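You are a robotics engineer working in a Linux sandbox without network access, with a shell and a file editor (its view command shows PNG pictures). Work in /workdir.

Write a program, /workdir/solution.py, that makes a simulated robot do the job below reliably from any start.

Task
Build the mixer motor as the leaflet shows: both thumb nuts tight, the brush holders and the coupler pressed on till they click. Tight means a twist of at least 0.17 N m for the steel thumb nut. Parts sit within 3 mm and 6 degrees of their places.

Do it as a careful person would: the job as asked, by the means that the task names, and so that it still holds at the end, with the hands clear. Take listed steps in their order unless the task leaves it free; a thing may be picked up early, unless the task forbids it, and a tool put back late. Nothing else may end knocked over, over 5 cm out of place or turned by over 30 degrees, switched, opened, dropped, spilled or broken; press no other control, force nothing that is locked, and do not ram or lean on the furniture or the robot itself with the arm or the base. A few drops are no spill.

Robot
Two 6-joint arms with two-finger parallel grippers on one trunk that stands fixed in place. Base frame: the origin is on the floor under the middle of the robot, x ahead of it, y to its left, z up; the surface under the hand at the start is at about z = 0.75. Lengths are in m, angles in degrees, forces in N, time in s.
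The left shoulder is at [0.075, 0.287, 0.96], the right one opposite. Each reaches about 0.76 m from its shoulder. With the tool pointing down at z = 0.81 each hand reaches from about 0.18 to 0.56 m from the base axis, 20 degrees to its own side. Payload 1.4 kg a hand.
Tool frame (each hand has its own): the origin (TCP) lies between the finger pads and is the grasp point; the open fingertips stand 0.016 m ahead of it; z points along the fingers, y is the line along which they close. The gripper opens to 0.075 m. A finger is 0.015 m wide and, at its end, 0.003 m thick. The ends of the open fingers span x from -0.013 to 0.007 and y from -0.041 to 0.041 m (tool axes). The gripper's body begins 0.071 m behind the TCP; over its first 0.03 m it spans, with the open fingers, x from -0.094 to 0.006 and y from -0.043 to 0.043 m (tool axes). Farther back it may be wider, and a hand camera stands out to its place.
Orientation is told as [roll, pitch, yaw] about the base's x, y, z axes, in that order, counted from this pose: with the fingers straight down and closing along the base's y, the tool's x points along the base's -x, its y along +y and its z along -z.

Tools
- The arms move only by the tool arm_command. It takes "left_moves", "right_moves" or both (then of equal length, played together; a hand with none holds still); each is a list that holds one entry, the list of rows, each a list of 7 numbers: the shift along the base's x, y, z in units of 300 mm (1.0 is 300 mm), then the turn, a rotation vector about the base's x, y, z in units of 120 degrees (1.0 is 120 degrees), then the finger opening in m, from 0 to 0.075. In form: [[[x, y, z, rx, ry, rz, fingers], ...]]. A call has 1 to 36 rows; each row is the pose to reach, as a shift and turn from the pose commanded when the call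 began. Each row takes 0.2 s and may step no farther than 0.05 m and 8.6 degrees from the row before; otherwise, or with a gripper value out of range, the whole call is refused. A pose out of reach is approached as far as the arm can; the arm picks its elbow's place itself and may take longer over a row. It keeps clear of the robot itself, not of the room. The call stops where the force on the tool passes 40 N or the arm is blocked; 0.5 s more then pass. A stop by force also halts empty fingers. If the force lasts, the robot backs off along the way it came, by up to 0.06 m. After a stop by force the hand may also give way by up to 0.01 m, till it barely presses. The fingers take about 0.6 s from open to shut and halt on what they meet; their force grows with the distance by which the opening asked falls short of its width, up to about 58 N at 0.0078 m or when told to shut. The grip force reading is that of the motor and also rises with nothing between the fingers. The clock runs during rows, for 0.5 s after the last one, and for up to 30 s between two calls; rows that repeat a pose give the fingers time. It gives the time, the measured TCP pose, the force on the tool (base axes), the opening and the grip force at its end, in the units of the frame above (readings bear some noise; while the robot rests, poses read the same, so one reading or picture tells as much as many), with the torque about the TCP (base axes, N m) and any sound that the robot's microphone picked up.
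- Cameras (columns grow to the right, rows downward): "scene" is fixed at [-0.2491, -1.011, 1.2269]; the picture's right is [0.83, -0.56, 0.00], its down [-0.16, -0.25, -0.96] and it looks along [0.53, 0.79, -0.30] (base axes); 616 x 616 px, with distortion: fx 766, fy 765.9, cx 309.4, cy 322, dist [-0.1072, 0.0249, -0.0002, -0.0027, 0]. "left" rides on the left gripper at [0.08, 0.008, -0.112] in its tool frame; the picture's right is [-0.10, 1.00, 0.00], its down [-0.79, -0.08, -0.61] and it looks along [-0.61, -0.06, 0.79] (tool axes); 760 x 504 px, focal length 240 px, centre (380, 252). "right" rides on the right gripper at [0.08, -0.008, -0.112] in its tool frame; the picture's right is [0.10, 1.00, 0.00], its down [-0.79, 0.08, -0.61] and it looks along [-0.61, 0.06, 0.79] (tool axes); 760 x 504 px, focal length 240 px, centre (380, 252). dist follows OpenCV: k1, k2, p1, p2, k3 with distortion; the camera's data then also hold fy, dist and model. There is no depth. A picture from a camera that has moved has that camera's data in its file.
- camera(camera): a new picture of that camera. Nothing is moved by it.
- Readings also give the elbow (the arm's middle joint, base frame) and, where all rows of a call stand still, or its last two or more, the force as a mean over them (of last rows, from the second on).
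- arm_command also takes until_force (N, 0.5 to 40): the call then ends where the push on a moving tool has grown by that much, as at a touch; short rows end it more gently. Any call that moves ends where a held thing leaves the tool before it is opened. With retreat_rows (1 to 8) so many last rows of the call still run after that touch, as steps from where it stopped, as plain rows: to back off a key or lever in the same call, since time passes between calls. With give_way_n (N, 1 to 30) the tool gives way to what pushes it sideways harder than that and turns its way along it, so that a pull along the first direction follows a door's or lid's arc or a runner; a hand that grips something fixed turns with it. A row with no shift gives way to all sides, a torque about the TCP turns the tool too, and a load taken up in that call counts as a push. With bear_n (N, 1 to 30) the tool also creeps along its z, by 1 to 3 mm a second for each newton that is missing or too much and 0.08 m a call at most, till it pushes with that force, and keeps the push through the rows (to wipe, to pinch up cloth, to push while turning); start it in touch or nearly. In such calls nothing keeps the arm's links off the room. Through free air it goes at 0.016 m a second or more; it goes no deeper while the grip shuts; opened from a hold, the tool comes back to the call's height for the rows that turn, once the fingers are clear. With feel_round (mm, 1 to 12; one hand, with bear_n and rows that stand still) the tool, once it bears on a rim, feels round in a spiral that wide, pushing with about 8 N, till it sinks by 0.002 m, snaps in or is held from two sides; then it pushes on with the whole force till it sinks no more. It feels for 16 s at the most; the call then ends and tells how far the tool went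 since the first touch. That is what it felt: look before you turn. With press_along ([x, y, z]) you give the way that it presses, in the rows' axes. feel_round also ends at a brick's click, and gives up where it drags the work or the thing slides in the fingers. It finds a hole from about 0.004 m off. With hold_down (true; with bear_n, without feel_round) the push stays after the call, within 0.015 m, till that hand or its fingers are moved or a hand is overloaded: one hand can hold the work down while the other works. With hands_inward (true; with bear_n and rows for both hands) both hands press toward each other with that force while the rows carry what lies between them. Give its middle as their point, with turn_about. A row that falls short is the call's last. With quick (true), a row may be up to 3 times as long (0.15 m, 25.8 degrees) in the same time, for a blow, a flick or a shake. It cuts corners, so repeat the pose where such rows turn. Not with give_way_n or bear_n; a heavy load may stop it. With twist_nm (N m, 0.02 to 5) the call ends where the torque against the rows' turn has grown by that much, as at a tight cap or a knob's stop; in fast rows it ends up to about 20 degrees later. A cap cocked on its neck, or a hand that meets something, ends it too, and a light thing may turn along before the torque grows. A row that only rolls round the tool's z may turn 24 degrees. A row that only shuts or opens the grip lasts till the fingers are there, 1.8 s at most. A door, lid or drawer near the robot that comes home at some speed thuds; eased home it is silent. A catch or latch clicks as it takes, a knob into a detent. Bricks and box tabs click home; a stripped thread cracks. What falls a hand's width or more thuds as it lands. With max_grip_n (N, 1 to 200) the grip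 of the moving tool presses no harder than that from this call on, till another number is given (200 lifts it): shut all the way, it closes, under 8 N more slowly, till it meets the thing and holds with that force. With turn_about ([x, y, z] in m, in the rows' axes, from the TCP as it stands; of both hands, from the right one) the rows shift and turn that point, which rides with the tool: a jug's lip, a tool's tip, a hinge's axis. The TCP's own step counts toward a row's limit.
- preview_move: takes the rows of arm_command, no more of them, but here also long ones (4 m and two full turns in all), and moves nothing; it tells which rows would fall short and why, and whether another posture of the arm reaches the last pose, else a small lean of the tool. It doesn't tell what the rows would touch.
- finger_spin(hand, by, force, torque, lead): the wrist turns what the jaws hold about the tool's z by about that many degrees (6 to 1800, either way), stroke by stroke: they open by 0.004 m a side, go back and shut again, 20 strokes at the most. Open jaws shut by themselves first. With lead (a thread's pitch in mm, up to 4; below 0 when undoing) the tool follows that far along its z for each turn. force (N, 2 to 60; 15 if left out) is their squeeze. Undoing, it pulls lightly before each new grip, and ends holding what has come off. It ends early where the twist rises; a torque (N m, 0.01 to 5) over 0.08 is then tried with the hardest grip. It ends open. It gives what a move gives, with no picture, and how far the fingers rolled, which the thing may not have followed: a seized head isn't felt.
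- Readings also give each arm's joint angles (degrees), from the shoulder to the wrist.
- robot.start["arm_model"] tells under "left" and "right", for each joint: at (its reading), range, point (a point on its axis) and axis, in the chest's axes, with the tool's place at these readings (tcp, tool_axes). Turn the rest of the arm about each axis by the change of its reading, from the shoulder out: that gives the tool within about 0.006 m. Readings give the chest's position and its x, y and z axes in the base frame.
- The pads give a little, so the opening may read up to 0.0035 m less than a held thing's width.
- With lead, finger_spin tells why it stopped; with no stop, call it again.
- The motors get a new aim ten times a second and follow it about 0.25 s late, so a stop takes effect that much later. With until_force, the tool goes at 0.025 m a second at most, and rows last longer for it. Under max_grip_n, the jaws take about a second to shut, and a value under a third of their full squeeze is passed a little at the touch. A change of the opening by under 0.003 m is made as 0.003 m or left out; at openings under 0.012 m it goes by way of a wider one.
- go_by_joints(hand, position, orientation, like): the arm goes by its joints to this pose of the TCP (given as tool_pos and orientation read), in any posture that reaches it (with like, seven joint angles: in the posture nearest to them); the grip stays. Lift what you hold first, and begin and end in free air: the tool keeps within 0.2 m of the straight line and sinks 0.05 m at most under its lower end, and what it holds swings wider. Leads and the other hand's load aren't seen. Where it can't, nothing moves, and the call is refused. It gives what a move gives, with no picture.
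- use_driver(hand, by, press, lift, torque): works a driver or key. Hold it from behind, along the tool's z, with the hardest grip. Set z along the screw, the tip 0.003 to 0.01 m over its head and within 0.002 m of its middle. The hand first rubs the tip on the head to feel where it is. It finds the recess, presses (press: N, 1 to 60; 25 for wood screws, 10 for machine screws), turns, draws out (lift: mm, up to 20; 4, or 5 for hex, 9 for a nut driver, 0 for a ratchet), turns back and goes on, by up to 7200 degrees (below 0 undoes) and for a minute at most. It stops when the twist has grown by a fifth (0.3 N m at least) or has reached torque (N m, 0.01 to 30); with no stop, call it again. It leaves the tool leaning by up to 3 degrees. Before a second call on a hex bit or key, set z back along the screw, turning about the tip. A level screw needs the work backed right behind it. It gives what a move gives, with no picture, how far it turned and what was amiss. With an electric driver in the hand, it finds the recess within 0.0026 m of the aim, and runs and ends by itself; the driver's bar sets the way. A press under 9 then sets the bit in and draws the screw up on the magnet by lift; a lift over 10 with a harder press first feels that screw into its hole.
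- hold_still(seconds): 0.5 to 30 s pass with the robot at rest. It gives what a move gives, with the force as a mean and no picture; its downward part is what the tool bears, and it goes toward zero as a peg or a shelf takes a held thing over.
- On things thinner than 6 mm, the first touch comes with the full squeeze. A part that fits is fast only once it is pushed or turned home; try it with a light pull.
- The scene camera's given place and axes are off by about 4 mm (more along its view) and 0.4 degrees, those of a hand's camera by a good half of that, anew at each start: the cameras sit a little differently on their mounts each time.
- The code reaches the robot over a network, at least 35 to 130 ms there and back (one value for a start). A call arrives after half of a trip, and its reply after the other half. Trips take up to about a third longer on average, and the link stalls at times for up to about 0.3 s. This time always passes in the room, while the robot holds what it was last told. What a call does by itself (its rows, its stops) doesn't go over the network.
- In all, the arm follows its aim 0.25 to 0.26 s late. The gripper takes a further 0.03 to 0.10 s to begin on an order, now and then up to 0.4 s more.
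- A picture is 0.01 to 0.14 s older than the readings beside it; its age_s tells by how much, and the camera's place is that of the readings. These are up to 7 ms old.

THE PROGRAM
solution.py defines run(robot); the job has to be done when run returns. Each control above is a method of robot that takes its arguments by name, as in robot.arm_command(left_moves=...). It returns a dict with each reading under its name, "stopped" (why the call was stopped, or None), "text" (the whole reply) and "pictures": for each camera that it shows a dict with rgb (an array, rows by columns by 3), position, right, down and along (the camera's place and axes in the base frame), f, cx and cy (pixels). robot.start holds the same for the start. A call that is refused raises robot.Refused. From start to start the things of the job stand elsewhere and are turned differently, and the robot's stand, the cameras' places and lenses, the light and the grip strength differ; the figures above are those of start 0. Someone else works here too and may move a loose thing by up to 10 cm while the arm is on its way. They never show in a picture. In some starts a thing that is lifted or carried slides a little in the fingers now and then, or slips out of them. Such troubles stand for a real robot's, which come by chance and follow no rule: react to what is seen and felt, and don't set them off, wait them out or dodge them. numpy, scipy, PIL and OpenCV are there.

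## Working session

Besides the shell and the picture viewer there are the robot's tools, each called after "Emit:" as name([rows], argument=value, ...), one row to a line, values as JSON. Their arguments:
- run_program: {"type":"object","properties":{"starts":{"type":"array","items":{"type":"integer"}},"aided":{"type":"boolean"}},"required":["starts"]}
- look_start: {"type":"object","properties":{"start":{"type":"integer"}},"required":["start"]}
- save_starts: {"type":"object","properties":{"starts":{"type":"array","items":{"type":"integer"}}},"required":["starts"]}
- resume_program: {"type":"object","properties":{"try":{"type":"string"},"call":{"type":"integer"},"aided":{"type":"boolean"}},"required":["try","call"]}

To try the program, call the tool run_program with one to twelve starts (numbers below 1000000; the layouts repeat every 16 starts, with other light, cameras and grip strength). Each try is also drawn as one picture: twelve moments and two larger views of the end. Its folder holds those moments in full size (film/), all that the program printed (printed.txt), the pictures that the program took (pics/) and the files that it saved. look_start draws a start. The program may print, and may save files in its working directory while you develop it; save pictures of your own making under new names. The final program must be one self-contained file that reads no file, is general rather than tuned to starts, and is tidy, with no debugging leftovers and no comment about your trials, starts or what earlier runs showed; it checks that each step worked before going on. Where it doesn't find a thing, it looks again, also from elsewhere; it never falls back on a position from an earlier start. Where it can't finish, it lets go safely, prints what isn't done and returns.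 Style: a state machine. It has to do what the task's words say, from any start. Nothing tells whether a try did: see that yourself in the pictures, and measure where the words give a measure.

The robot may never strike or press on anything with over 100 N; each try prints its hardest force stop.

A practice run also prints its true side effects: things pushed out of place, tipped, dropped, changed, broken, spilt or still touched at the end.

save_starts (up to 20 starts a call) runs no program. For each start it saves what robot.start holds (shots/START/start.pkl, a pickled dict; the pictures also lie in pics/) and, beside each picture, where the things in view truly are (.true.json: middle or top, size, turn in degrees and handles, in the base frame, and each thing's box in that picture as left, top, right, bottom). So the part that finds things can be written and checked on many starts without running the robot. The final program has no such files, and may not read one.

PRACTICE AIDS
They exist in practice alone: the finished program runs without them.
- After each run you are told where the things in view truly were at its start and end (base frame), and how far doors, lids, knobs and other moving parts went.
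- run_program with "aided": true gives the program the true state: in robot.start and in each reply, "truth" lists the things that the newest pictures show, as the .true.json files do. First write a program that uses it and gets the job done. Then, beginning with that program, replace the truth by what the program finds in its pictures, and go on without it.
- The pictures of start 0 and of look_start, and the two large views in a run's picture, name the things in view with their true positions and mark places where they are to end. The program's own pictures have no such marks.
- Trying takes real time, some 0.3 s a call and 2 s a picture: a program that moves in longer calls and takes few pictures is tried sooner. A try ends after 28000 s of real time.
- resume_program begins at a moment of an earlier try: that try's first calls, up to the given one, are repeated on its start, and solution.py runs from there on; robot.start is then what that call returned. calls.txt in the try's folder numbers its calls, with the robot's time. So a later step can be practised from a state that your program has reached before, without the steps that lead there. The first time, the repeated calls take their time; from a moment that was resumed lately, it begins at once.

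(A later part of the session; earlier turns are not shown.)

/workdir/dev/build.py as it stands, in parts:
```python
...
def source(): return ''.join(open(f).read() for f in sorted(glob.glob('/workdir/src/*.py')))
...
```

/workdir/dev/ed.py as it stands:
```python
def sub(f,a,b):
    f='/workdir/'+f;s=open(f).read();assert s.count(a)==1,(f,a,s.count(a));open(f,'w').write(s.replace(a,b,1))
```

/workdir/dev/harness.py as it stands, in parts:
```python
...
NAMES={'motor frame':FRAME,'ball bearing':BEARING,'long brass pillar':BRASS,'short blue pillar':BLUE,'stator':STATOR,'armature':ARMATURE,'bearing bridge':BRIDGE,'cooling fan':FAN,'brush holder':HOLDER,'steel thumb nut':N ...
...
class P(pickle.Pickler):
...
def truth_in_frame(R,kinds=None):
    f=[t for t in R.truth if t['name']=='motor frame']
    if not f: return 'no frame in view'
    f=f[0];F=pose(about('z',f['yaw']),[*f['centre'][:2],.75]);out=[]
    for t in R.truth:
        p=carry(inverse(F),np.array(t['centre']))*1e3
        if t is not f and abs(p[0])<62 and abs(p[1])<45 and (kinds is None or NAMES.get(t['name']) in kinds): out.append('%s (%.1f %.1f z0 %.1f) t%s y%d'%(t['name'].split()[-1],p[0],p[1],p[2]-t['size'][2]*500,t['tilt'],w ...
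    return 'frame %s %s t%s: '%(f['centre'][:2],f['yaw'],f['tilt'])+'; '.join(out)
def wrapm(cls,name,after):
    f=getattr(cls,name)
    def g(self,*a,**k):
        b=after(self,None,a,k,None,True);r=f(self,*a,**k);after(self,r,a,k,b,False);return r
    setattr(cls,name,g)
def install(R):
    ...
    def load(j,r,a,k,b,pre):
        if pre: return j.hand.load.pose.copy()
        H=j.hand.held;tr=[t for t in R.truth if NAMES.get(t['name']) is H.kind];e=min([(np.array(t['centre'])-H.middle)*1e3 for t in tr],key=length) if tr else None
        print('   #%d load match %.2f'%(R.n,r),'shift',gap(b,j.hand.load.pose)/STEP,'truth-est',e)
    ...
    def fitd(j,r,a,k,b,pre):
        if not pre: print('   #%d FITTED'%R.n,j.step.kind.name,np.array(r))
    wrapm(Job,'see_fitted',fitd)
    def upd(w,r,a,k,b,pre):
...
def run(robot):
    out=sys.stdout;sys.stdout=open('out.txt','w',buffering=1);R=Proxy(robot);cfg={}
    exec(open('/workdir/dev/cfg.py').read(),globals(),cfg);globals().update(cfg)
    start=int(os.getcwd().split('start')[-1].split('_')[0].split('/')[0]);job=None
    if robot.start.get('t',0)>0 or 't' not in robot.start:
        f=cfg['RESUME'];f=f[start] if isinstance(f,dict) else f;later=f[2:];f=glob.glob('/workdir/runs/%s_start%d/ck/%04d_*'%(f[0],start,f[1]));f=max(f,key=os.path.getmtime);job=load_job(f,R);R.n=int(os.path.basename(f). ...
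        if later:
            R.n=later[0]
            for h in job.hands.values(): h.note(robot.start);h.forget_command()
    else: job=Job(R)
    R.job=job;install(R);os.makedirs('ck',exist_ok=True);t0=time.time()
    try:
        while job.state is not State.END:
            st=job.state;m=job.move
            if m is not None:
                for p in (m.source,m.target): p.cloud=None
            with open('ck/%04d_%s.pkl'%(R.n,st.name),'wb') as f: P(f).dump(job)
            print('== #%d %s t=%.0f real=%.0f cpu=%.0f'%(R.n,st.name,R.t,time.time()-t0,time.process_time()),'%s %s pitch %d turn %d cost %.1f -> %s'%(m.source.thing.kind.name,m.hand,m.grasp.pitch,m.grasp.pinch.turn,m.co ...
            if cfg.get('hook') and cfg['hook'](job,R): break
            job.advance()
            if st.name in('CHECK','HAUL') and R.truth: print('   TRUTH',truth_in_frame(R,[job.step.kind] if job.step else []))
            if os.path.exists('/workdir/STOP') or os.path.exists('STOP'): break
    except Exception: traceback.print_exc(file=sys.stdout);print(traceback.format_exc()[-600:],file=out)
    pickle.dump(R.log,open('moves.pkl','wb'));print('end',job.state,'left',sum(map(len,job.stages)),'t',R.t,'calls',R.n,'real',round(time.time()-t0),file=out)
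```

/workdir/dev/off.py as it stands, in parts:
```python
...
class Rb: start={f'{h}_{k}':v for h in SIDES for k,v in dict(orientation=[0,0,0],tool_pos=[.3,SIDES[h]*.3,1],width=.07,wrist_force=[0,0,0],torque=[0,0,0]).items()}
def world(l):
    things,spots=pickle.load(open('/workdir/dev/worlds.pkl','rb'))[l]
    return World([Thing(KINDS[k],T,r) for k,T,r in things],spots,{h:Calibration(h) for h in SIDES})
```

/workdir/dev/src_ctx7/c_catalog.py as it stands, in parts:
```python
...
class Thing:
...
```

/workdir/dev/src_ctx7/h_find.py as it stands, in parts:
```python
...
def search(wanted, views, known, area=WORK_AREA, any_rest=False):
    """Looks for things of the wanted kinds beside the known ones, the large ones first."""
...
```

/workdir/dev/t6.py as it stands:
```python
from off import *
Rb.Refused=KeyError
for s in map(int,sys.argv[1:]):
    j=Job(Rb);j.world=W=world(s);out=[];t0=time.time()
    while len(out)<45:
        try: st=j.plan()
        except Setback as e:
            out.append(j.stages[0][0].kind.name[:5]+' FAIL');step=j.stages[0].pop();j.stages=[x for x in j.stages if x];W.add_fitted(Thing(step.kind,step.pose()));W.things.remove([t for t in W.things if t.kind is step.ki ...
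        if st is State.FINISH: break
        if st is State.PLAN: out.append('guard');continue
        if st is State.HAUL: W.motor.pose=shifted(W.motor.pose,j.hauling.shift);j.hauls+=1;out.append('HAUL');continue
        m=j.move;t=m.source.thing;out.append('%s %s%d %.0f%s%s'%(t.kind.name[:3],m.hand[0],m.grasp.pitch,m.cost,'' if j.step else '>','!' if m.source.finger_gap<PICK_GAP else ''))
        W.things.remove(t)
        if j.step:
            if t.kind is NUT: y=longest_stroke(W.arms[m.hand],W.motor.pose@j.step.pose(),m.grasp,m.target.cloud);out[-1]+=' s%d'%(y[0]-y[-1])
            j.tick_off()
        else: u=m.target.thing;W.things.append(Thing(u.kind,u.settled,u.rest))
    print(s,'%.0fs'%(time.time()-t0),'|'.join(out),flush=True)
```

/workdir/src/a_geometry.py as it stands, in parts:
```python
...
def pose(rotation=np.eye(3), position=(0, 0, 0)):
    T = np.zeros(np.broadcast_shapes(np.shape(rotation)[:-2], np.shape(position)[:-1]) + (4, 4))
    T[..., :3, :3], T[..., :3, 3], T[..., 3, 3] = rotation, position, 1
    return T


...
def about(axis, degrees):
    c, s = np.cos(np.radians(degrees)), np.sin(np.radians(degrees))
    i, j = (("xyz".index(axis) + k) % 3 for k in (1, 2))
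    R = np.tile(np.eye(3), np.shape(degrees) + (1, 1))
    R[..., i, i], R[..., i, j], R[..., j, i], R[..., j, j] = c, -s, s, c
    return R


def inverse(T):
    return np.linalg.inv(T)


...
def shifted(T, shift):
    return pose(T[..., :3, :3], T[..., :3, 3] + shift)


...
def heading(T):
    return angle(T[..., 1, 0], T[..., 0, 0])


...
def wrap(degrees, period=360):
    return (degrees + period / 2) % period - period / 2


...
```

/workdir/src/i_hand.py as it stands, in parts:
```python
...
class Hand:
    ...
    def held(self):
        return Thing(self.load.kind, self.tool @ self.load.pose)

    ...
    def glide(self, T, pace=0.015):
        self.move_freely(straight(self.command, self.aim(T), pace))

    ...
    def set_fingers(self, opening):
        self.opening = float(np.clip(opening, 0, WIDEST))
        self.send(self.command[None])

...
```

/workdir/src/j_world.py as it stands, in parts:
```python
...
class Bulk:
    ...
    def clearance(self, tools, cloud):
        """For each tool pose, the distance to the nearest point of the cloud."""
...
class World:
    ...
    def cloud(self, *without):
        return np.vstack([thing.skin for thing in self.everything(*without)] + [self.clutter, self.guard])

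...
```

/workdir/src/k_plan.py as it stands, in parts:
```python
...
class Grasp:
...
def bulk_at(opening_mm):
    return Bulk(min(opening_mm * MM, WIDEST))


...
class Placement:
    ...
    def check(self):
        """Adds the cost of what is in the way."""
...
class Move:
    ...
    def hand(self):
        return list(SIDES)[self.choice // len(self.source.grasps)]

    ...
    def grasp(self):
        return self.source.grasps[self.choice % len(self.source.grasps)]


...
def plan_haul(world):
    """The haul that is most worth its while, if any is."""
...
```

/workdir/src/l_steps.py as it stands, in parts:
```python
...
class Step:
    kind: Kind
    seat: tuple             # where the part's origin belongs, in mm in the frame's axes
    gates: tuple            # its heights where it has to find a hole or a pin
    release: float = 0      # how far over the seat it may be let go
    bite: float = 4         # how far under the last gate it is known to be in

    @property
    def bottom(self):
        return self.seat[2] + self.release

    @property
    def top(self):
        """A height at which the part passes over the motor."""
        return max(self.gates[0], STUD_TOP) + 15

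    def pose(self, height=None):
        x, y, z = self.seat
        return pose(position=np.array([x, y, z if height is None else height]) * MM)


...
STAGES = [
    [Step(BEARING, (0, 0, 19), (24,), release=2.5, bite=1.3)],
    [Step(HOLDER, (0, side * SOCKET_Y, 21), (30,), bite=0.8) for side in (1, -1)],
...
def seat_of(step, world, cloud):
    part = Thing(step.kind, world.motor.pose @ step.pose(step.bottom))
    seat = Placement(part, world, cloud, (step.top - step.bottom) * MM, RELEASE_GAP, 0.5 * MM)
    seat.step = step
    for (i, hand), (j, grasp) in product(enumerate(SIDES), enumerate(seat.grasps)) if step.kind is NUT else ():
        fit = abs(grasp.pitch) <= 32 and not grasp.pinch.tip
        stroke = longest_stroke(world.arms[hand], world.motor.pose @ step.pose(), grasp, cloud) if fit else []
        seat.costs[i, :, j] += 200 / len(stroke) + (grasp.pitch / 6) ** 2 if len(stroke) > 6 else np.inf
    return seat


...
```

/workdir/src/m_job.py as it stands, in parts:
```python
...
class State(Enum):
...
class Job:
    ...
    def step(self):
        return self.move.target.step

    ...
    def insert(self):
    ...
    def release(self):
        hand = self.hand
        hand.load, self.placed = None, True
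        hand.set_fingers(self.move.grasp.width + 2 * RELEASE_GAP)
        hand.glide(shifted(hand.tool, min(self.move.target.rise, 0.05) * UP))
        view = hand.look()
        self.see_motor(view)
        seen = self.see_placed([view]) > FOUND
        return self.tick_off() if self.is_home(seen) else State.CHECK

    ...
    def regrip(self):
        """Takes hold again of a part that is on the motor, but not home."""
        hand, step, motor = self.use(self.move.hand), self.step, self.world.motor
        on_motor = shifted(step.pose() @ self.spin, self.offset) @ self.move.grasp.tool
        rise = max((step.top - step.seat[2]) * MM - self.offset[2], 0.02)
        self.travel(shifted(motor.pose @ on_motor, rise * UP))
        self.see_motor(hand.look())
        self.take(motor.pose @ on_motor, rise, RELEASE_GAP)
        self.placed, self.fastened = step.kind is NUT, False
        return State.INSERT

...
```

```bash
cd /workdir/dev; cat > /tmp/a.py <<'E'
import sys; sys.path.insert(0,'/workdir/dev')
from off import *
Rb.Refused=KeyError
for s in (1,2,3,6,7):
    j=Job(Rb);j.world=W=world(s)
    for i in range(6):
        h=plan_haul(W) if j.hauls<3 else None
        if not h: break
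        if h.clearing:
            t=h.clearing.source.thing;W.things.remove(t);u=h.clearing.target.thing;W.things.append(Thing(u.kind,u.settled,u.rest))
        else: W.motor.pose=shifted(W.motor.pose,h.shift);j.hauls+=1
    print(s,W.motor.middle,heading(W.motor.pose))
    seat=seat_of(STAGES[0][0],W,W.cloud());b0=seat.costs.min(1).copy();seat.check();b=seat.costs.min(1)
    for k,g in enumerate(seat.grasps):
        if abs(g.pitch)<=32 and g.pinch==PINCHES[BEARING][0]: print('   ',g.pitch,b0[:,k],b[:,k],end=';')
    print()
    if s==2:
        tools=seat.tools
        for k,g in enumerate(seat.grasps):
            if g.pitch in(0,8,16) and g.pinch==PINCHES[BEARING][0]:
                print(g.pitch,np.minimum(bulk_at(26).clearance(tools[:,k],seat.cloud),bulk_at(36).clearance(tools[:,k],seat.cloud))[:13]*1e3)
                print(seat.costs[:,:,k].min(0)[:24])
E
python3 /tmp/a.py
```

```text
1 [ 0.42 -0.07  0.8 ] 166.83244127742523
    -32 [1.41 1.36] [inf inf];    -28 [1.11 1.06] [inf inf];    -24 [0.87 0.8 ] [inf inf];    -20 [0.72 0.58] [inf inf];    -16 [0.69 0.4 ] [inf inf];    -12 [0.99 0.26] [inf inf];    -8 [1.28 0.14] [inf inf];    -4 [1.57 0.08] [inf inf];    0 [ inf 0.02] [inf inf];    4 [ inf 0.02] [inf inf];    8 [ inf 0.08] [inf inf];    12 [ inf 0.19] [inf inf];    16 [0.87 0.33] [inf inf];    20 [0.51 0.51] [inf inf];    24 [0.74 0.74] [inf inf];    28 [1.01 1.  ] [inf inf];    32 [1.31 1.31] [inf inf];
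2 [0.41 0.04 0.8 ] 83.5283708096753
    -32 [1.39 1.4 ] [inf inf];    -28 [1.08 1.09] [inf inf];    -24 [0.8  0.83] [inf inf];    -20 [0.58 0.62] [inf inf];    -16 [0.4  0.45] [inf inf];    -12 [0.26 0.31] [inf inf];    -8 [0.16 0.22] [inf inf];    -4 [0.08 0.22] [inf inf];    0 [0.05 0.35] [inf inf];    4 [0.02 0.91] [inf inf];    8 [0.08 0.73] [inf inf];    12 [0.18 0.19] [inf inf];    16 [0.33 0.32] [inf inf];    20 [0.51 0.51] [inf inf];    24 [0.74 0.73] [inf inf];    28 [1. 1.] [inf inf];    32 [1.31 1.3 ] [inf inf];
0 [-0.16 -0.57 -6.34 -8.25 -5.5  -2.64 -1.37 -2.64 -5.5  -8.25 -6.34 -0.57 -0.16]
[inf inf inf inf inf inf inf inf inf inf inf inf inf inf inf inf inf inf inf inf inf inf inf inf]
8 [-0.27 -0.56 -8.43 -5.16 -5.09 -2.64 -1.37 -2.64 -5.09 -5.16 -8.43 -0.56 -0.27]
[inf inf inf inf inf inf inf inf inf inf inf inf inf inf inf inf inf inf inf inf inf inf inf inf]
16 [-4.07 -0.56 -9.01 -9.54 -6.3  -2.64 -0.73 -2.64 -6.3  -9.9  -9.01 -0.56 -0.38]
[inf inf inf inf inf inf inf inf inf inf inf inf inf inf inf inf inf inf inf inf inf inf inf inf]
3 [ 0.4  -0.02  0.8 ] 95.72070287767421
    -32 [1.39 1.37] [inf inf];    -28 [1.09 1.07] [inf inf];    -24 [0.83 0.8 ] [inf inf];    -20 [0.61 0.58] [inf inf];    -16 [0.43 0.4 ] [inf inf];    -12 [0.29 0.26] [inf inf];    -8 [0.19 0.16] [inf inf];    -4 [0.13 0.09] [inf inf];    0 [0.16 0.05] [inf inf];    4 [0.31 0.02] [inf inf];    8 [0.12 0.08] [inf inf];    12 [0.19 0.18] [inf inf];    16 [0.33 0.33] [inf inf];    20 [0.51 0.51] [inf inf];    24 [0.74 0.73] [inf inf];    28 [1.01 1.  ] [inf inf];    32 [1.31 1.31] [inf inf];
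6 [ 0.42 -0.01  0.8 ] 94.42268500542848
    -32 [1.4 1.4] [inf inf];    -28 [1.1  1.08] [inf inf];    -24 [0.84 0.81] [inf inf];    -20 [0.62 0.59] [inf inf];    -16 [0.44 0.41] [inf inf];    -12 [0.3  0.27] [inf inf];    -8 [0.2  0.17] [inf inf];    -4 [0.14 0.11] [inf inf];    0 [0.19 0.1 ] [inf inf];    4 [0.45 0.1 ] [inf inf];    8 [0.21 0.08] [inf inf];    12 [0.19 0.19] [inf inf];    16 [0.33 0.33] [inf inf];    20 [0.51 0.51] [inf inf];    24 [0.74 0.74] [inf inf];    28 [1.01 1.  ] [inf inf];    32 [1.31 1.31] [inf inf];
7 [ 0.37 -0.06  0.8 ] 40.779355973631745
    -32 [1.4  1.35] [inf inf];    -28 [1.1  1.05] [inf inf];    -24 [0.84 0.79] [ inf 2.64];    -20 [0.62 0.56] [ inf 2.28];    -16 [0.44 0.37] [ inf 1.98];    -12 [0.3  0.23] [ inf 1.74];    -8 [0.2  0.11] [ inf 1.94];    -4 [0.14 0.03] [inf inf];    0 [0.17 0.  ] [inf inf];    4 [0.39 0.02] [inf inf];    8 [0.17 0.08] [inf inf];    12 [0.19 0.18] [inf inf];    16 [0.33 0.33] [inf inf];    20 [0.51 0.51] [inf inf];    24 [0.74 0.74] [inf inf];    28 [1. 1.] [inf inf];    32 [1.31 1.31] [inf inf];
```

```bash
cd /workdir/dev; cat > /tmp/a.py <<'E'
import sys; sys.path.insert(0,'/workdir/dev')
from off import *
import re
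for s in range(32,40):
    L=pickle.load(open('/workdir/runs/026_start%d/moves.pkl'%s,'rb'))
    txt=open('/workdir/runs/026_start%d/out.txt'%s).read()
    m=re.search(r'== #(\d+) PICK.*bearing (\w+) pitch (-?\d+).*\(0, 0, 19\)',txt)
    k=txt.index(m[0]);f=re.search(r'TRUTH frame \[(.*?)\] (\S+)',txt[k:])
    fit=[l for l in L if l['state']=='FIT' and l['n']>int(m[1])][2]
    fing=re.findall(r'fingers 36.0 -> (\S+)',txt[k:])[:1]
    print(s,m[2],m[3],'tool heading - frame',wrap(heading(fit['r'])-float(f[2]),180) if f else None,fing)
W=world(2);W.motor.pose=pose(np.eye(3),[.4,0,.75]);c=W.motor.skin
for pitch in (0,-8,8,-16,16):
  g=Grasp(PINCHES[BEARING][0],pitch)
  tools=W.motor.pose@STAGES[0][0].pose(21.5)@pose(about('z',np.arange(0,91,7.5)))@g.tool
  for o in (26,32,36): print(pitch,o,bulk_at(o).clearance(tools,c)*1e3)
E
python3 /tmp/a.py
```

```text
32 left -8 tool heading - frame None []
33 left -12 tool heading - frame -87.39999999999999 ['35.7']
34 left 40 tool heading - frame -89.39999999999998 ['35.7']
35 right 40 tool heading - frame None []
36 right 40 tool heading - frame 84.60000000000002 ['36.0']
37 right 44 tool heading - frame 88.0 ['35.8']
38 left 40 tool heading - frame -85.10000000000002 ['35.4']
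39 right -12 tool heading - frame 88.80000000000001 ['35.5']
0 26 [-0.16 -0.71 -0.49 -3.82 -6.34 -8.72 -5.89 -4.01 -1.34  0.8   2.36  2.5   2.5 ]
0 32 [-0.55 -0.84 -1.12 -1.17 -5.43 -8.89 -8.83 -5.53 -4.32 -2.2  -0.64  0.31  0.63]
0 36 [ 0.54 -0.23 -0.57 -1.1  -3.86 -7.45 -8.25 -7.49 -5.5  -4.2  -2.64 -1.69 -1.37]
-8 26 [-2.51 -2.46 -2.31 -5.15 -8.92 -9.6  -7.06 -3.66 -1.34  0.8   1.68  1.78  1.81]
-8 32 [-2.51 -2.46 -2.31 -2.15 -6.87 -9.45 -9.51 -6.6  -3.78 -2.2  -0.64  0.31  2.04]
-8 36 [-2.51 -2.46 -2.31 -2.07 -4.87 -9.2  -9.42 -8.56 -5.75 -4.2  -2.64 -1.35  0.99]
8 26 [-0.27 -0.59 -0.12 -5.15 -8.43 -8.06 -4.76 -2.64 -0.19  0.8   1.52  1.52  1.65]
8 32 [-0.55 -0.84 -0.94 -2.15 -6.87 -7.69 -4.76 -5.45 -3.13 -2.2  -0.64  0.31  0.63]
8 36 [ 0.38 -0.   -0.56 -1.1  -4.87 -7.69 -5.16 -6.05 -5.09 -3.33 -2.64 -1.69 -1.37]
-16 26 [-5.9  -5.8  -5.51 -5.15 -9.09 -9.36 -7.71 -4.42 -1.34  0.    1.01  1.13  1.48]
-16 32 [-5.9  -5.8  -5.51 -5.03 -6.87 -9.45 -9.45 -7.42 -4.34 -1.82  0.82  1.51  1.48]
-16 36 [-5.9  -5.8  -5.51 -5.03 -4.87 -9.2  -9.41 -9.01 -6.34 -3.67 -0.26  3.03  3.  ]
16 26 [-0.38 -0.74 -0.12 -5.15 -9.01 -9.86 -6.85 -3.65 -1.34  0.8   0.96  0.96  1.03]
16 32 [-0.55 -0.84 -0.85 -2.15 -6.87 -9.45 -9.51 -6.55 -4.33 -2.2  -0.64  0.41  1.23]
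16 36 [ 0.21 -0.15 -0.56 -1.1  -4.87 -9.2  -9.54 -8.48 -6.3  -4.2  -2.64 -1.55 -0.73]
```

```bash
cd /workdir; python3 - <<'E'
import sys; sys.path.insert(0,'/workdir/dev')
from ed import sub
sub('src/l_steps.py','''    bite: float = 4         # how far under the last gate it is known to be in
''','''    bite: float = 4         # how far under the last gate it is known to be in
    finger_gap: float = RELEASE_GAP
''')
sub('src/l_steps.py','(24,), release=2.5, bite=1.3)','(24,), release=2.5, bite=1.3, finger_gap=2.5 * MM)')
sub('src/l_steps.py','* MM, RELEASE_GAP, 0.5 * MM)','* MM, step.finger_gap, 0.5 * MM)')
sub('src/m_job.py','''        hand.set_fingers(self.move.grasp.width + 2 * RELEASE_GAP)
        hand.glide(shifted(hand.tool, min(''','''        hand.set_fingers(self.move.grasp.width + 2 * self.step.finger_gap)
        hand.glide(shifted(hand.tool, min(''')
sub('src/m_job.py','on_motor, rise, RELEASE_GAP)','on_motor, rise, step.finger_gap)')
E
cd dev; (timeout 570 python3 t6.py 0 1 2 3 4 5 6 7 > /tmp/p1.txt 2>&1 &  timeout 570 python3 t6.py 8 9 10 11 12 13 14 15 > /tmp/p2.txt 2>&1; wait); cat /tmp/p1.txt /tmp/p2.txt
```

```text
0 19s bea l0 0>|bra r0 0>|HAUL|bea l0 2|bru r-44 12>|bru l0 1|bru l-44 13>|bru l0 1|bra r0 1|bra l-12 1|sta l0 0|arm r20 1|blu r0 1|blu r-12 1|bri l0 0|thu l0 7 s174|thu r0 15>|thu l0 11 s108|bea r-8 2|fan l4 0|cou l24 3
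1 26s bra r0 0>|blu r0 0>|HAUL|bea l-16 3|bru r20 17>|bru r56 12>|bru r0 1|bru r0 17>|bru r-44 13>|bru r8 2|bra r0 1|bra r24 2|sta l20 2|arm r12 0|blu r0 1|blu r4 1|bri l24 3|thu r4 7 s180|thu r0 12 s96|bea l20 3|fan r0 0|cou l-12 2
2 24s bea l4 2|bru r-44 13>|bru l0 1|bru r0 16>|bru r56 12>|bru l8 1|bra l4 1|bra l8 1|sta l0 1|arm l16 1|blu r4 1|blu l0 1|bri l8 0|thu l4 8 s168|thu l-4 11 s114|bea l0 1|fan l8 0|cou l0 1
3 22s sta r0 0>|HAUL|bea r4 2|bru l0 16>|bru l56 12>|bru r0 1|bru r0 16>|bru l56 12>|bru r8 1|bra r4 1|bra r12 1|sta r0 0|arm r12 1|blu r0 1|blu l20 2|bri l12 0|thu r4 8 s168|thu r0 11 s108|bea r0 2|fan l12 0|cou l-8 1
4 23s sta r0 0>|HAUL|bea r20 3|bru r0 16>|bru l56 12>|bru r0 1|bru r24 18>|bru r56 12>|bru r4 1|bra r4 1|bra r24 2|sta r0 0|arm r12 0|blu r-4 1|blu r20 2|bri l24 3|thu r0 7 s174|thu r0 11 s108|bea l20 3|fan l24 1|cou l32 3
5 18s HAUL|bea l0 2|bru r-44 14>|bru l0 1|bru l-24 20>|bru l-44 12>|bru l0 1|bra l0 1|bra r36 4|sta l0 0|arm l32 3|blu l0 1|blu r-16 2|bri l4 0|thu r16 11>|thu l4 6 s198|thu r32 21>|thu l0 14 s78|bea l40 10>|bea l0 1|fan l16 1|cou l-8 1
6 33s bri r4 0>|bra l-16 1>|bra l0 0>|HAUL|bea l8 2|bru r90 17>|bru r56 12>|bru l4 1|bru r-4 20>|bru r56 13>|bru l16 2|bra l0 1|bra l16 2|sta l12 1|arm r16 1|blu r0 1|blu r28 3|bri r8 1|thu r8 9 s168|thu l0 15>|thu r0 11 s108|bea l12 2|fan l24 1|cou l12 1
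7 37s bea l8 2|bru r-44 12>|bru r0 1|bru r8 17>|bru r56 12>|bru r0 1|bra r0 1|bra r4 1|sta l0 1|arm r8 0|blu r0 1|blu r0 1|bri r-12 5>|bri r4 0|thu r0 5 s222|thu r4 15>|thu l8 11 s138|bea l12 2|fan r0 0|cou l12 1
8 28s bru l0 0>|thu l0 0>|blu l0 0>|HAUL|bea l0 2|bru l0 16>|bru l56 12>|bru l0 1|bru r4 16>|bru r56 12>|bru l0 1|bra l0 1|bra l0 1|sta l0 0|arm r16 1|blu r0 1|blu l-4 1|bri l4 0|thu l0 6 s192|thu r0 12 s96|bea l0 1|fan l4 0|cou l0 1
9 21s bru l0 0>|blu r0 0>|HAUL|bea l0 2|bru l56 12>|bru l0 1|bru l-44 13>|bru l0 1|bra r8 1|bra r24 2|sta l0 0|arm r20 1|blu l4 1|blu r4 1|bri l4 0|thu r0 10>|thu l0 6 s192|thu r20 17>|thu r0 12 s96|bea l0 2|fan l4 0|cou l-12 2
10 21s bru r0 0>|bra r0 0>|bra r0 0>|HAUL|bea r0 2|bru l0 16>|bru l56 12>|bru r0 1|bru r-90 17>|bru l56 12>|bru r4 1|bra r0 1|bra r4 1|sta l32 4|arm r12 0|blu r24 2|blu r32 4|bri r4 0|thu r0 7 s174|thu r-4 11 s114|bea r0 1|fan l28 3|cou r0 1
11 26s bru l0 0>|bea r0 0>|thu r0 0>|HAUL|bea r8 2|bru l56 12>|bru l4 1|bru r-44 13>|bru r8 2|bra r4 1|bra l4 1|sta l4 0|arm r16 1|blu r0 1|blu r12 1|bri r8 0|thu r12 11 s174|thu r16 14>|thu l8 9 s168|bea r-4 2|fan l12 0|cou l-4 1
12 22s bea r0 0>|thu r0 0>|bra l0 0>|HAUL|bea r-8 2|bru r56 12>|bru l0 1|bru r-8 17>|bru r56 12>|bru r-4 1|bra l4 1|bra r20 2|sta l0 0|arm r20 1|blu r-4 1|blu r20 2|bri l4 0|thu l0 7 s168|thu r0 14>|thu l0 10 s114|bea l0 1|fan l8 0|cou l0 1
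13 25s HAUL|bea l0 2|bru r56 12>|bru l0 1|bru r-44 13>|bru l4 1|bra l0 1|bra l0 1|sta l-24 2|arm l12 0|blu l0 1|blu r0 1|bri l4 0|thu l0 7 s168|thu r4 14>|thu l0 10 s114|bea l0 2|fan l4 0|cou l0 1
14 20s bra l0 0>|HAUL|bea l0 2|bru r4 16>|bru r56 12>|bru l0 1|bru r-56 22>|bru l56 12>|bru l4 1|bra l0 1|bra r28 3|sta l0 0|arm l24 1|blu r-4 1|blu r28 3|bri l4 0|thu l0 7 s168|thu r0 14>|thu l0 10 s114|bea l0 1|fan l4 0|cou l-24 4
15 36s bea l0 6>|bea r-8 2|bru l0 16>|bru l56 12>|bru r0 1|bru l0 16>|bru l56 12>|bru r0 1|bra r0 1|bra r0 1|sta l0 4>|sta r0 0|arm r0 0|blu r0 1|blu r20 2|bri l0 4>|bri r0 0|thu r0 6 s210|thu l24 20>|thu r0 14 s78|bea l24 5|fan l32 3|cou l28 3
```

```bash
cd /workdir; python3 - <<'E'
import sys; sys.path.insert(0,'/workdir/dev')
from ed import sub
f='dev/harness.py'
sub(f,"""        if not pre: print('   #%d FITTED'%R.n,j.step.kind.name,np.array(r))
    wrapm(Job,'see_fitted',fitd)""","""        if not pre: print('   #%d FITTED'%R.n,j.step.kind.name,len(a[0]),'match %.2f'%r,j.offset is not None and j.offset*1e3,truth_in_frame(R,[j.step.kind]).split(':')[-1])
    wrapm(Job,'see_placed',fitd)
    def push(h,r,a,k,b,pre):
        if not pre: print('   #%d push'%R.n,a[2],'at',(inverse(R.job.world.motor.pose)@h.held.pose)[:3,3]*1e3,'miss',gap(h.tool,a[0])/STEP,'F',h.force)
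    wrapm(Hand,'push',push)
    def take(j,r,a,k,b,pre):
        if pre: return
        H=j.hand.held;tr=[t for t in R.truth if NAMES.get(t['name']) is H.kind];e=min([(np.array(t['centre'])-H.middle)*1e3 for t in tr],key=length) if tr else None
        print('   #%d TAKEN miss'%R.n,gap(j.hand.tool,a[0])/STEP,'truth-est',e)
    wrapm(Job,'take',take)
    sa=globals()['see_again']
    def see(thing,view,others,reaches):
        b=thing.pose.copy();m=sa(thing,view,others,reaches)
        if thing is not R.job.world.motor:
            tr=[t for t in R.truth if NAMES.get(t['name']) is thing.kind];e=min([(np.array(t['centre'])-thing.middle)*1e3 for t in tr],key=length) if tr else None
            print('   #%d SEEN'%R.n,thing.kind.name,'match %.2f'%m,'shift',gap(b,thing.pose)/STEP,'truth-est',e)
        return m
    globals()['see_again']=see""")
sub(f,"""            if m is not None:
                for p in (m.source,m.target): p.cloud=None
""","")
sub(f,"""'%s %s pitch %d turn %d cost %.1f -> %s'%(m.source.thing.kind.name,m.hand,m.grasp.pitch,m.grasp.pinch.turn,m.cost,job.step.seat if job.step else (m.target.thing.middle,m.target.thing.rest)) if st is State.PICK""",
"""'%s %s pitch %d pinch %d cost %.1f %s -> %s'%(m.source.thing.kind.name,m.hand,m.grasp.pitch,PINCHES[m.source.thing.kind].index(m.grasp.pinch),m.cost,(m.source.thing.middle,m.source.thing.rest),job.step.seat if job.step else (m.target.thing.middle,m.target.thing.rest)) if st is State.PICK""")
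sub(f,"""            if st.name in('CHECK','HAUL') and R.truth: print('   TRUTH',truth_in_frame(R,[job.step.kind] if job.step else []))""",
"""            if st.name in('RELEASE','HAUL') and R.truth: print('   TRUTH',truth_in_frame(R,[job.step.kind] if job.move and job.step else []))""")
E
cat solution.py; cat dev/cfg.py
```

```text
import sys; sys.path.insert(0,'/workdir/dev')
from harness import run
def hook(job,R): return R.t>1700
```

Emit:
run_program(starts=[40,41,42,43,44,45,46,47], aided=true)

```text
start 40: the program ran to its end; ended at 1452 s after 963 calls; force stops 0; side effects: none; picture: runs/028_start40/film.png
truly, at the start (base frame, m): motor frame middle [0.457, 0.093, 0.804], turned -1.0 degrees; ball bearing middle [0.275, 0.144, 0.755], turned -81.0 degrees; ball bearing middle [0.277, 0.278, 0.755], turned 145.0 degrees; long brass pillar middle [0.363, -0.06, 0.769], turned -92.0 degrees; short blue pillar middle [0.355, 0.11, 0.76], turned 33.0 degrees; long brass pillar middle [0.319, -0.1, 0.769], turned 34.0 degrees; short blue pillar middle [0.454, -0.043, 0.76], turned -79.0 degrees; stator middle [0.498, 0.392, 0.766], turned -62.0 degrees; armature middle [0.381, -0.111, 0.811], turned 146.0 degrees; bearing bridge middle [0.384, 0.237, 0.756], turned -113.0 degrees; cooling fan middle [0.486, 0.278, 0.759], turned -78.0 degrees; brush holder middle [0.317, 0.038, 0.758], turned -142.0 degrees; steel thumb nut middle [0.512, -0.343, 0.757], turned 37.0 degrees; brush holder middle [0.551, -0.188, 0.758], turned -178.0 degrees; steel thumb nut middle [0.398, 0.01, 0.757], turned 118.0 degrees; black coupler middle [0.343, 0.394, 0.759], turned 19.0 degrees
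truly, at the end (base frame, m): motor frame middle [0.404, -0.344, 0.804], turned -76.0 degrees; ball bearing middle [0.404, -0.344, 0.774], turned -117.0 degrees; ball bearing middle [0.457, 0.096, 0.755], turned 43.0 degrees; long brass pillar middle [0.363, -0.06, 0.769], turned -92.0 degrees; short blue pillar middle [0.273, 0.083, 0.76], turned 34.0 degrees; long brass pillar middle [0.319, -0.1, 0.769], turned 34.0 degrees; short blue pillar middle [0.454, -0.043, 0.76], turned -79.0 degrees; stator middle [0.498, 0.392, 0.766], turned -62.0 degrees; armature middle [0.375, -0.199, 0.767], turned -171.0 degrees; bearing bridge middle [0.384, 0.237, 0.756], turned -113.0 degrees; cooling fan middle [0.486, 0.278, 0.759], turned -78.0 degrees; brush holder middle [0.343, 0.32, 0.758], turned -90.0 degrees; steel thumb nut middle [0.512, -0.343, 0.757], turned 37.0 degrees; brush holder middle [0.551, -0.188, 0.758], turned -178.0 degrees; steel thumb nut middle [0.458, 0.201, 0.757], turned 122.0 degrees; black coupler middle [0.343, 0.394, 0.759], turned 19.0 degrees
end State.END left 15 t 1451.7 calls 963 real 1605

start 41: the program ran to its end; ended at 1419 s after 815 calls; force stops 0; side effects: none; picture: runs/028_start41/film.png
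truly, at the start (base frame, m): motor frame middle [0.525, -0.003, 0.804], turned 180.0 degrees; ball bearing middle [0.41, -0.077, 0.755], turned 44.0 degrees; ball bearing middle [0.38, 0.135, 0.755], turned -65.0 degrees; long brass pillar middle [0.615, -0.352, 0.769], turned 138.0 degrees; short blue pillar middle [0.407, -0.023, 0.76], turned -90.0 degrees; long brass pillar middle [0.479, -0.365, 0.769], turned 57.0 degrees; short blue pillar middle [0.34, -0.064, 0.76], turned -29.0 degrees; stator middle [0.354, 0.395, 0.766], turned 14.0 degrees; armature middle [0.348, -0.205, 0.811], turned -38.0 degrees; bearing bridge middle [0.54, 0.269, 0.756], turned -104.0 degrees; cooling fan middle [0.373, 0.274, 0.759], turned -12.0 degrees; brush holder middle [0.512, 0.086, 0.758], turned -17.0 degrees; steel thumb nut middle [0.475, -0.292, 0.757], turned -76.0 degrees; brush holder middle [0.584, 0.132, 0.758], turned -46.0 degrees; steel thumb nut middle [0.604, -0.237, 0.757], turned -1.0 degrees; black coupler middle [0.594, 0.37, 0.759], turned 50.0 degrees
truly, at the end (base frame, m): motor frame middle [0.397, 0.047, 0.804], turned 175.0 degrees; ball bearing middle [0.397, 0.047, 0.855], turned 37.0 degrees; ball bearing middle [0.397, 0.047, 0.774], turned 174.0 degrees; long brass pillar middle [0.438, 0.045, 0.783], turned 152.0 degrees; short blue pillar middle [0.437, 0.044, 0.832], turned -120.0 degrees; long brass pillar middle [0.358, 0.051, 0.783], turned 61.0 degrees; short blue pillar middle [0.358, 0.051, 0.832], turned -29.0 degrees; stator middle [0.397, 0.047, 0.812], turned -5.0 degrees; armature middle [0.397, 0.047, 0.829], turned 7.0 degrees; bearing bridge middle [0.397, 0.047, 0.848], turned 175.0 degrees; cooling fan middle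 [0.397, 0.047, 0.869], turned -39.0 degrees; brush holder middle [0.395, 0.02, 0.782], turned -5.0 degrees; steel thumb nut middle [0.437, 0.044, 0.857], turned -25.0 degrees; brush holder middle [0.4, 0.075, 0.782], turned -5.0 degrees; steel thumb nut middle [0.358, 0.051, 0.857], turned 50.0 degrees; black coupler middle [0.397, 0.047, 0.888], turned 5.0 degrees
end State.END left 0 t 1419.0 calls 815 real 1618

start 42: the program ran to its end; ended at 1548 s after 887 calls; force stops 0; side effects: none; picture: runs/028_start42/film.png
truly, at the start (base frame, m): motor frame middle [0.524, -0.036, 0.804], turned -95.0 degrees; ball bearing middle [0.359, -0.032, 0.755], turned 46.0 degrees; ball bearing middle [0.407, -0.25, 0.755], turned -153.0 degrees; long brass pillar middle [0.443, -0.056, 0.769], turned 112.0 degrees; short blue pillar middle [0.624, -0.318, 0.76], turned 142.0 degrees; long brass pillar middle [0.462, -0.185, 0.769], turned -164.0 degrees; short blue pillar middle [0.608, -0.054, 0.76], turned -127.0 degrees; stator middle [0.518, 0.242, 0.766], turned -148.0 degrees; armature middle [0.341, -0.265, 0.811], turned 119.0 degrees; bearing bridge middle [0.384, 0.049, 0.756], turned 152.0 degrees; cooling fan middle [0.583, 0.121, 0.759], turned -62.0 degrees; brush holder middle [0.468, 0.07, 0.758], turned -168.0 degrees; steel thumb nut middle [0.539, -0.451, 0.757], turned -70.0 degrees; brush holder middle [0.396, -0.107, 0.758], turned -114.0 degrees; steel thumb nut middle [0.492, -0.302, 0.757], turned 178.0 degrees; black coupler middle [0.358, 0.126, 0.759], turned 46.0 degrees
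truly, at the end (base frame, m): motor frame middle [0.424, -0.11, 0.804], turned -90.0 degrees; ball bearing middle [0.424, -0.111, 0.774], turned 121.0 degrees; ball bearing middle [0.424, -0.111, 0.855], turned -172.0 degrees; long brass pillar middle [0.425, -0.15, 0.783], turned 140.0 degrees; short blue pillar middle [0.424, -0.071, 0.832], turned 143.0 degrees; long brass pillar middle [0.424, -0.07, 0.783], turned 170.0 degrees; short blue pillar middle [0.424, -0.15, 0.832], turned -144.0 degrees; stator middle [0.424, -0.111, 0.812], turned 90.0 degrees; armature middle [0.424, -0.111, 0.829], turned 98.0 degrees; bearing bridge middle [0.425, -0.111, 0.848], turned -90.0 degrees; cooling fan middle [0.424, -0.111, 0.869], turned -153.0 degrees; brush holder middle [0.452, -0.11, 0.783], turned -90.0 degrees; steel thumb nut middle [0.424, -0.07, 0.857], turned -36.0 degrees; brush holder middle [0.396, -0.11, 0.782], turned 90.0 degrees; steel thumb nut middle [0.425, -0.15, 0.857], turned 140.0 degrees; black coupler middle [0.424, -0.111, 0.888], turned 43.0 degrees
end State.END left 0 t 1547.8 calls 887 real 1699

start 43: the program ran to its end; ended at 1482 s after 848 calls; force stops 0; side effects: none; picture: runs/028_start43/film.png
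truly, at the start (base frame, m): motor frame middle [0.502, -0.035, 0.804], turned 82.0 degrees; ball bearing middle [0.32, -0.027, 0.755], turned -135.0 degrees; ball bearing middle [0.411, -0.019, 0.755], turned 130.0 degrees; long brass pillar middle [0.369, -0.422, 0.769], turned 37.0 degrees; short blue pillar middle [0.506, -0.377, 0.76], turned -49.0 degrees; long brass pillar middle [0.339, -0.085, 0.769], turned 83.0 degrees; short blue pillar middle [0.363, -0.305, 0.76], turned -158.0 degrees; stator middle [0.47, 0.129, 0.766], turned -1.0 degrees; armature middle [0.417, -0.265, 0.811], turned 33.0 degrees; bearing bridge middle [0.279, -0.151, 0.756], turned -95.0 degrees; cooling fan middle [0.488, 0.221, 0.759], turned 92.0 degrees; brush holder middle [0.36, 0.083, 0.758], turned 69.0 degrees; steel thumb nut middle [0.387, -0.095, 0.757], turned -3.0 degrees; brush holder middle [0.376, -0.194, 0.758], turned 8.0 degrees; steel thumb nut middle [0.574, -0.265, 0.757], turned -71.0 degrees; black coupler middle [0.376, 0.218, 0.759], turned -81.0 degrees
truly, at the end (base frame, m): motor frame middle [0.409, 0.005, 0.804], turned 80.0 degrees; ball bearing middle [0.409, 0.005, 0.855], turned 35.0 degrees; ball bearing middle [0.408, 0.006, 0.774], turned -130.0 degrees; long brass pillar middle [0.402, -0.034, 0.783], turned 77.0 degrees; short blue pillar middle [0.402, -0.034, 0.832], turned -68.0 degrees; long brass pillar middle [0.416, 0.045, 0.783], turned 68.0 degrees; short blue pillar middle [0.416, 0.045, 0.832], turned -124.0 degrees; stator middle [0.408, 0.006, 0.812], turned -100.0 degrees; armature middle [0.409, 0.005, 0.83], turned 88.0 degrees; bearing bridge middle [0.409, 0.004, 0.848], turned -100.0 degrees; cooling fan middle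 [0.409, 0.005, 0.869], turned -11.0 degrees; brush holder middle [0.381, 0.01, 0.782], turned 80.0 degrees; steel thumb nut middle [0.416, 0.045, 0.857], turned 15.0 degrees; brush holder middle [0.436, 0.0, 0.782], turned 81.0 degrees; steel thumb nut middle [0.402, -0.034, 0.857], turned -69.0 degrees; black coupler middle [0.409, 0.005, 0.888], turned -62.0 degrees
end State.END left 0 t 1481.6 calls 848 real 1911

start 44: the program ran to its end; ended at 1559 s after 896 calls; force stops 0; side effects: none; picture: runs/028_start44/film.png
truly, at the start (base frame, m): motor frame middle [0.516, 0.033, 0.804], turned -153.0 degrees; ball bearing middle [0.404, 0.051, 0.755], turned -144.0 degrees; ball bearing middle [0.348, 0.275, 0.755], turned -97.0 degrees; long brass pillar middle [0.385, -0.009, 0.769], turned 49.0 degrees; short blue pillar middle [0.579, -0.261, 0.76], turned -44.0 degrees; long brass pillar middle [0.509, -0.08, 0.777], turned 103.0 degrees; short blue pillar middle [0.579, -0.181, 0.76], turned 61.0 degrees; stator middle [0.473, 0.186, 0.766], turned 31.0 degrees; armature middle [0.46, -0.269, 0.811], turned 105.0 degrees; bearing bridge middle [0.446, 0.285, 0.756], turned -162.0 degrees; cooling fan middle [0.549, 0.303, 0.759], turned 7.0 degrees; brush holder middle [0.59, -0.341, 0.758], turned 163.0 degrees; steel thumb nut middle [0.336, -0.008, 0.757], turned -71.0 degrees; brush holder middle [0.378, -0.316, 0.758], turned 91.0 degrees; steel thumb nut middle [0.372, -0.098, 0.757], turned 129.0 degrees; black coupler middle [0.36, 0.113, 0.759], turned -62.0 degrees
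truly, at the end (base frame, m): motor frame middle [0.413, 0.047, 0.804], turned -147.0 degrees; ball bearing middle [0.413, 0.047, 0.855], turned 175.0 degrees; ball bearing middle [0.413, 0.047, 0.774], turned -80.0 degrees; long brass pillar middle [0.379, 0.026, 0.783], turned 24.0 degrees; short blue pillar middle [0.379, 0.026, 0.832], turned 10.0 degrees; short blue pillar middle [0.447, 0.068, 0.832], turned 123.0 degrees; stator middle [0.413, 0.047, 0.812], turned 32.0 degrees; armature middle [0.413, 0.046, 0.829], turned 174.0 degrees; bearing bridge middle [0.412, 0.047, 0.848], turned -148.0 degrees; cooling fan middle [0.413, 0.047, 0.869], turned 7.0 degrees; brush holder middle [0.428, 0.024, 0.783], turned -148.0 degrees; steel thumb nut middle [0.447, 0.069, 0.857], turned 35.0 degrees; brush holder middle [0.398, 0.071, 0.782], turned -148.0 degrees; steel thumb nut middle [0.379, 0.026, 0.857], turned 30.0 degrees; black coupler middle [0.413, 0.046, 0.888], turned -72.0 degrees
end State.END left 0 t 1558.8 calls 896 real 1753

start 45: the program ran to its end; ended at 1318 s after 771 calls; force stops 0; side effects: none; picture: runs/028_start45/film.png
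truly, at the start (base frame, m): motor frame middle [0.419, 0.102, 0.804], turned -96.0 degrees; ball bearing middle [0.259, 0.059, 0.755], turned 102.0 degrees; ball bearing middle [0.313, 0.04, 0.755], turned -39.0 degrees; long brass pillar middle [0.51, 0.135, 0.769], turned 95.0 degrees; short blue pillar middle [0.326, 0.25, 0.76], turned -145.0 degrees; long brass pillar middle [0.504, 0.049, 0.769], turned 107.0 degrees; short blue pillar middle [0.495, -0.328, 0.76], turned -175.0 degrees; stator middle [0.208, 0.166, 0.766], turned -143.0 degrees; armature middle [0.375, -0.057, 0.811], turned -110.0 degrees; bearing bridge middle [0.384, 0.269, 0.756], turned -93.0 degrees; cooling fan middle [0.304, 0.326, 0.759], turned -160.0 degrees; brush holder middle [0.393, -0.268, 0.758], turned 15.0 degrees; steel thumb nut middle [0.233, -0.128, 0.757], turned 45.0 degrees; brush holder middle [0.249, -0.288, 0.758], turned -100.0 degrees; steel thumb nut middle [0.509, -0.142, 0.757], turned -73.0 degrees; black coupler middle [0.296, 0.125, 0.759], turned -178.0 degrees
truly, at the end (base frame, m): motor frame middle [0.4, 0.07, 0.804], turned -97.0 degrees; ball bearing middle [0.4, 0.07, 0.774], turned -127.0 degrees; long brass pillar middle [0.406, 0.11, 0.783], turned 87.0 degrees; stator middle [0.4, 0.07, 0.812], turned -98.0 degrees; armature middle [0.399, 0.07, 0.829], turned -114.0 degrees; bearing bridge middle [0.4, 0.07, 0.848], turned 83.0 degrees; cooling fan middle [0.4, 0.07, 0.869], turned 175.0 degrees; steel thumb nut middle [0.395, 0.031, 0.857], turned 107.0 degrees; brush holder middle [0.373, 0.074, 0.782], turned -98.0 degrees; steel thumb nut middle [0.406, 0.11, 0.857], turned 3.0 degrees; black coupler middle [0.399, 0.07, 0.888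], turned 174.0 degrees; casing middle [0.512, 0.69, 0.759], turned -95.0 degrees; peg board middle [0.445, -0.125, 0.761], turned -90.0 degrees
end State.END left 0 t 1318.1 calls 771 real 1638

start 46: the program ran to its end; ended at 834 s after 622 calls; force stops 0; side effects: none; picture: runs/028_start46/film.png
truly, at the start (base frame, m): motor frame middle [0.495, 0.077, 0.804], turned 29.0 degrees; ball bearing middle [0.44, 0.366, 0.755], turned -9.0 degrees; ball bearing middle [0.363, 0.405, 0.755], turned -134.0 degrees; long brass pillar middle [0.342, 0.038, 0.769], turned 152.0 degrees; short blue pillar middle [0.476, -0.244, 0.76], turned 31.0 degrees; long brass pillar middle [0.508, -0.312, 0.769], turned -40.0 degrees; short blue pillar middle [0.486, -0.15, 0.76], turned -46.0 degrees; stator middle [0.568, 0.231, 0.766], turned -81.0 degrees; armature middle [0.35, -0.147, 0.811], turned 31.0 degrees; bearing bridge middle [0.448, 0.267, 0.756], turned 122.0 degrees; cooling fan middle [0.548, 0.372, 0.759], turned -32.0 degrees; brush holder middle [0.442, -0.031, 0.758], turned -58.0 degrees; steel thumb nut middle [0.353, 0.151, 0.757], turned 155.0 degrees; brush holder middle [0.602, -0.075, 0.758], turned 53.0 degrees; steel thumb nut middle [0.413, -0.262, 0.757], turned -131.0 degrees; black coupler middle [0.616, 0.451, 0.759], turned 157.0 degrees
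truly, at the end (base frame, m): motor frame middle [0.412, 0.087, 0.804], turned 31.0 degrees; ball bearing middle [0.44, 0.366, 0.755], turned -9.0 degrees; ball bearing middle [0.406, 0.416, 0.755], turned -153.0 degrees; long brass pillar middle [0.475, 0.441, 0.769], turned 151.0 degrees; short blue pillar middle [0.476, -0.244, 0.76], turned 31.0 degrees; long brass pillar middle [0.508, -0.312, 0.769], turned -40.0 degrees; short blue pillar middle [0.486, -0.15, 0.76], turned -46.0 degrees; stator middle [0.568, 0.231, 0.766], turned -81.0 degrees; armature middle [0.35, -0.147, 0.811], turned 31.0 degrees; bearing bridge middle [0.448, 0.267, 0.756], turned 122.0 degrees; cooling fan middle [0.548, 0.372, 0.759], turned -32.0 degrees; brush holder middle [0.442, -0.031, 0.758], turned -58.0 degrees; steel thumb nut middle [0.353, 0.151, 0.757], turned 155.0 degrees; brush holder middle [0.602, -0.075, 0.758], turned 53.0 degrees; steel thumb nut middle [0.413, -0.262, 0.757], turned -131.0 degrees; black coupler middle [0.616, 0.451, 0.759], turned 157.0 degrees
end State.END left 15 t 833.8 calls 622 real 853

start 47: the program ran to its end; ended at 1320 s after 761 calls; force stops 0; side effects: none; picture: runs/028_start47/film.png
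truly, at the start (base frame, m): motor frame middle [0.28, -0.198, 0.804], turned -135.0 degrees; ball bearing middle [0.535, 0.158, 0.755], turned 96.0 degrees; ball bearing middle [0.494, 0.209, 0.755], turned -37.0 degrees; long brass pillar middle [0.353, 0.037, 0.769], turned -39.0 degrees; short blue pillar middle [0.405, 0.015, 0.76], turned -28.0 degrees; long brass pillar middle [0.385, -0.221, 0.769], turned 151.0 degrees; short blue pillar middle [0.495, 0.035, 0.76], turned 178.0 degrees; stator middle [0.503, 0.321, 0.766], turned 24.0 degrees; armature middle [0.354, -0.02, 0.811], turned 76.0 degrees; bearing bridge middle [0.374, 0.251, 0.756], turned 161.0 degrees; cooling fan middle [0.367, 0.453, 0.759], turned 108.0 degrees; brush holder middle [0.505, 0.094, 0.758], turned 147.0 degrees; steel thumb nut middle [0.55, -0.149, 0.757], turned -103.0 degrees; brush holder middle [0.272, 0.058, 0.758], turned -53.0 degrees; steel thumb nut middle [0.542, 0.008, 0.757], turned -146.0 degrees; black coupler middle [0.411, 0.161, 0.759], turned -159.0 degrees
truly, at the end (base frame, m): motor frame middle [0.279, -0.198, 0.804], turned -136.0 degrees; ball bearing middle [0.279, -0.198, 0.855], turned 19.0 degrees; ball bearing middle [0.28, -0.198, 0.774], turned -13.0 degrees; long brass pillar middle [0.308, -0.17, 0.783], turned -35.0 degrees; short blue pillar middle [0.308, -0.17, 0.832], turned -26.0 degrees; long brass pillar middle [0.251, -0.226, 0.783], turned 154.0 degrees; short blue pillar middle [0.25, -0.226, 0.832], turned -172.0 degrees; stator middle [0.28, -0.198, 0.812], turned 44.0 degrees; armature middle [0.28, -0.198, 0.83], turned 84.0 degrees; bearing bridge middle [0.279, -0.198, 0.848], turned 44.0 degrees; cooling fan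 middle [0.279, -0.198, 0.869], turned 43.0 degrees; brush holder middle [0.26, -0.178, 0.783], turned 44.0 degrees; steel thumb nut middle [0.308, -0.17, 0.857], turned 88.0 degrees; brush holder middle [0.299, -0.218, 0.782], turned 44.0 degrees; steel thumb nut middle [0.251, -0.226, 0.857], turned -2.0 degrees; black coupler middle [0.279, -0.198, 0.888], turned -128.0 degrees
end State.END left 0 t 1320.4 calls 761 real 1610
```

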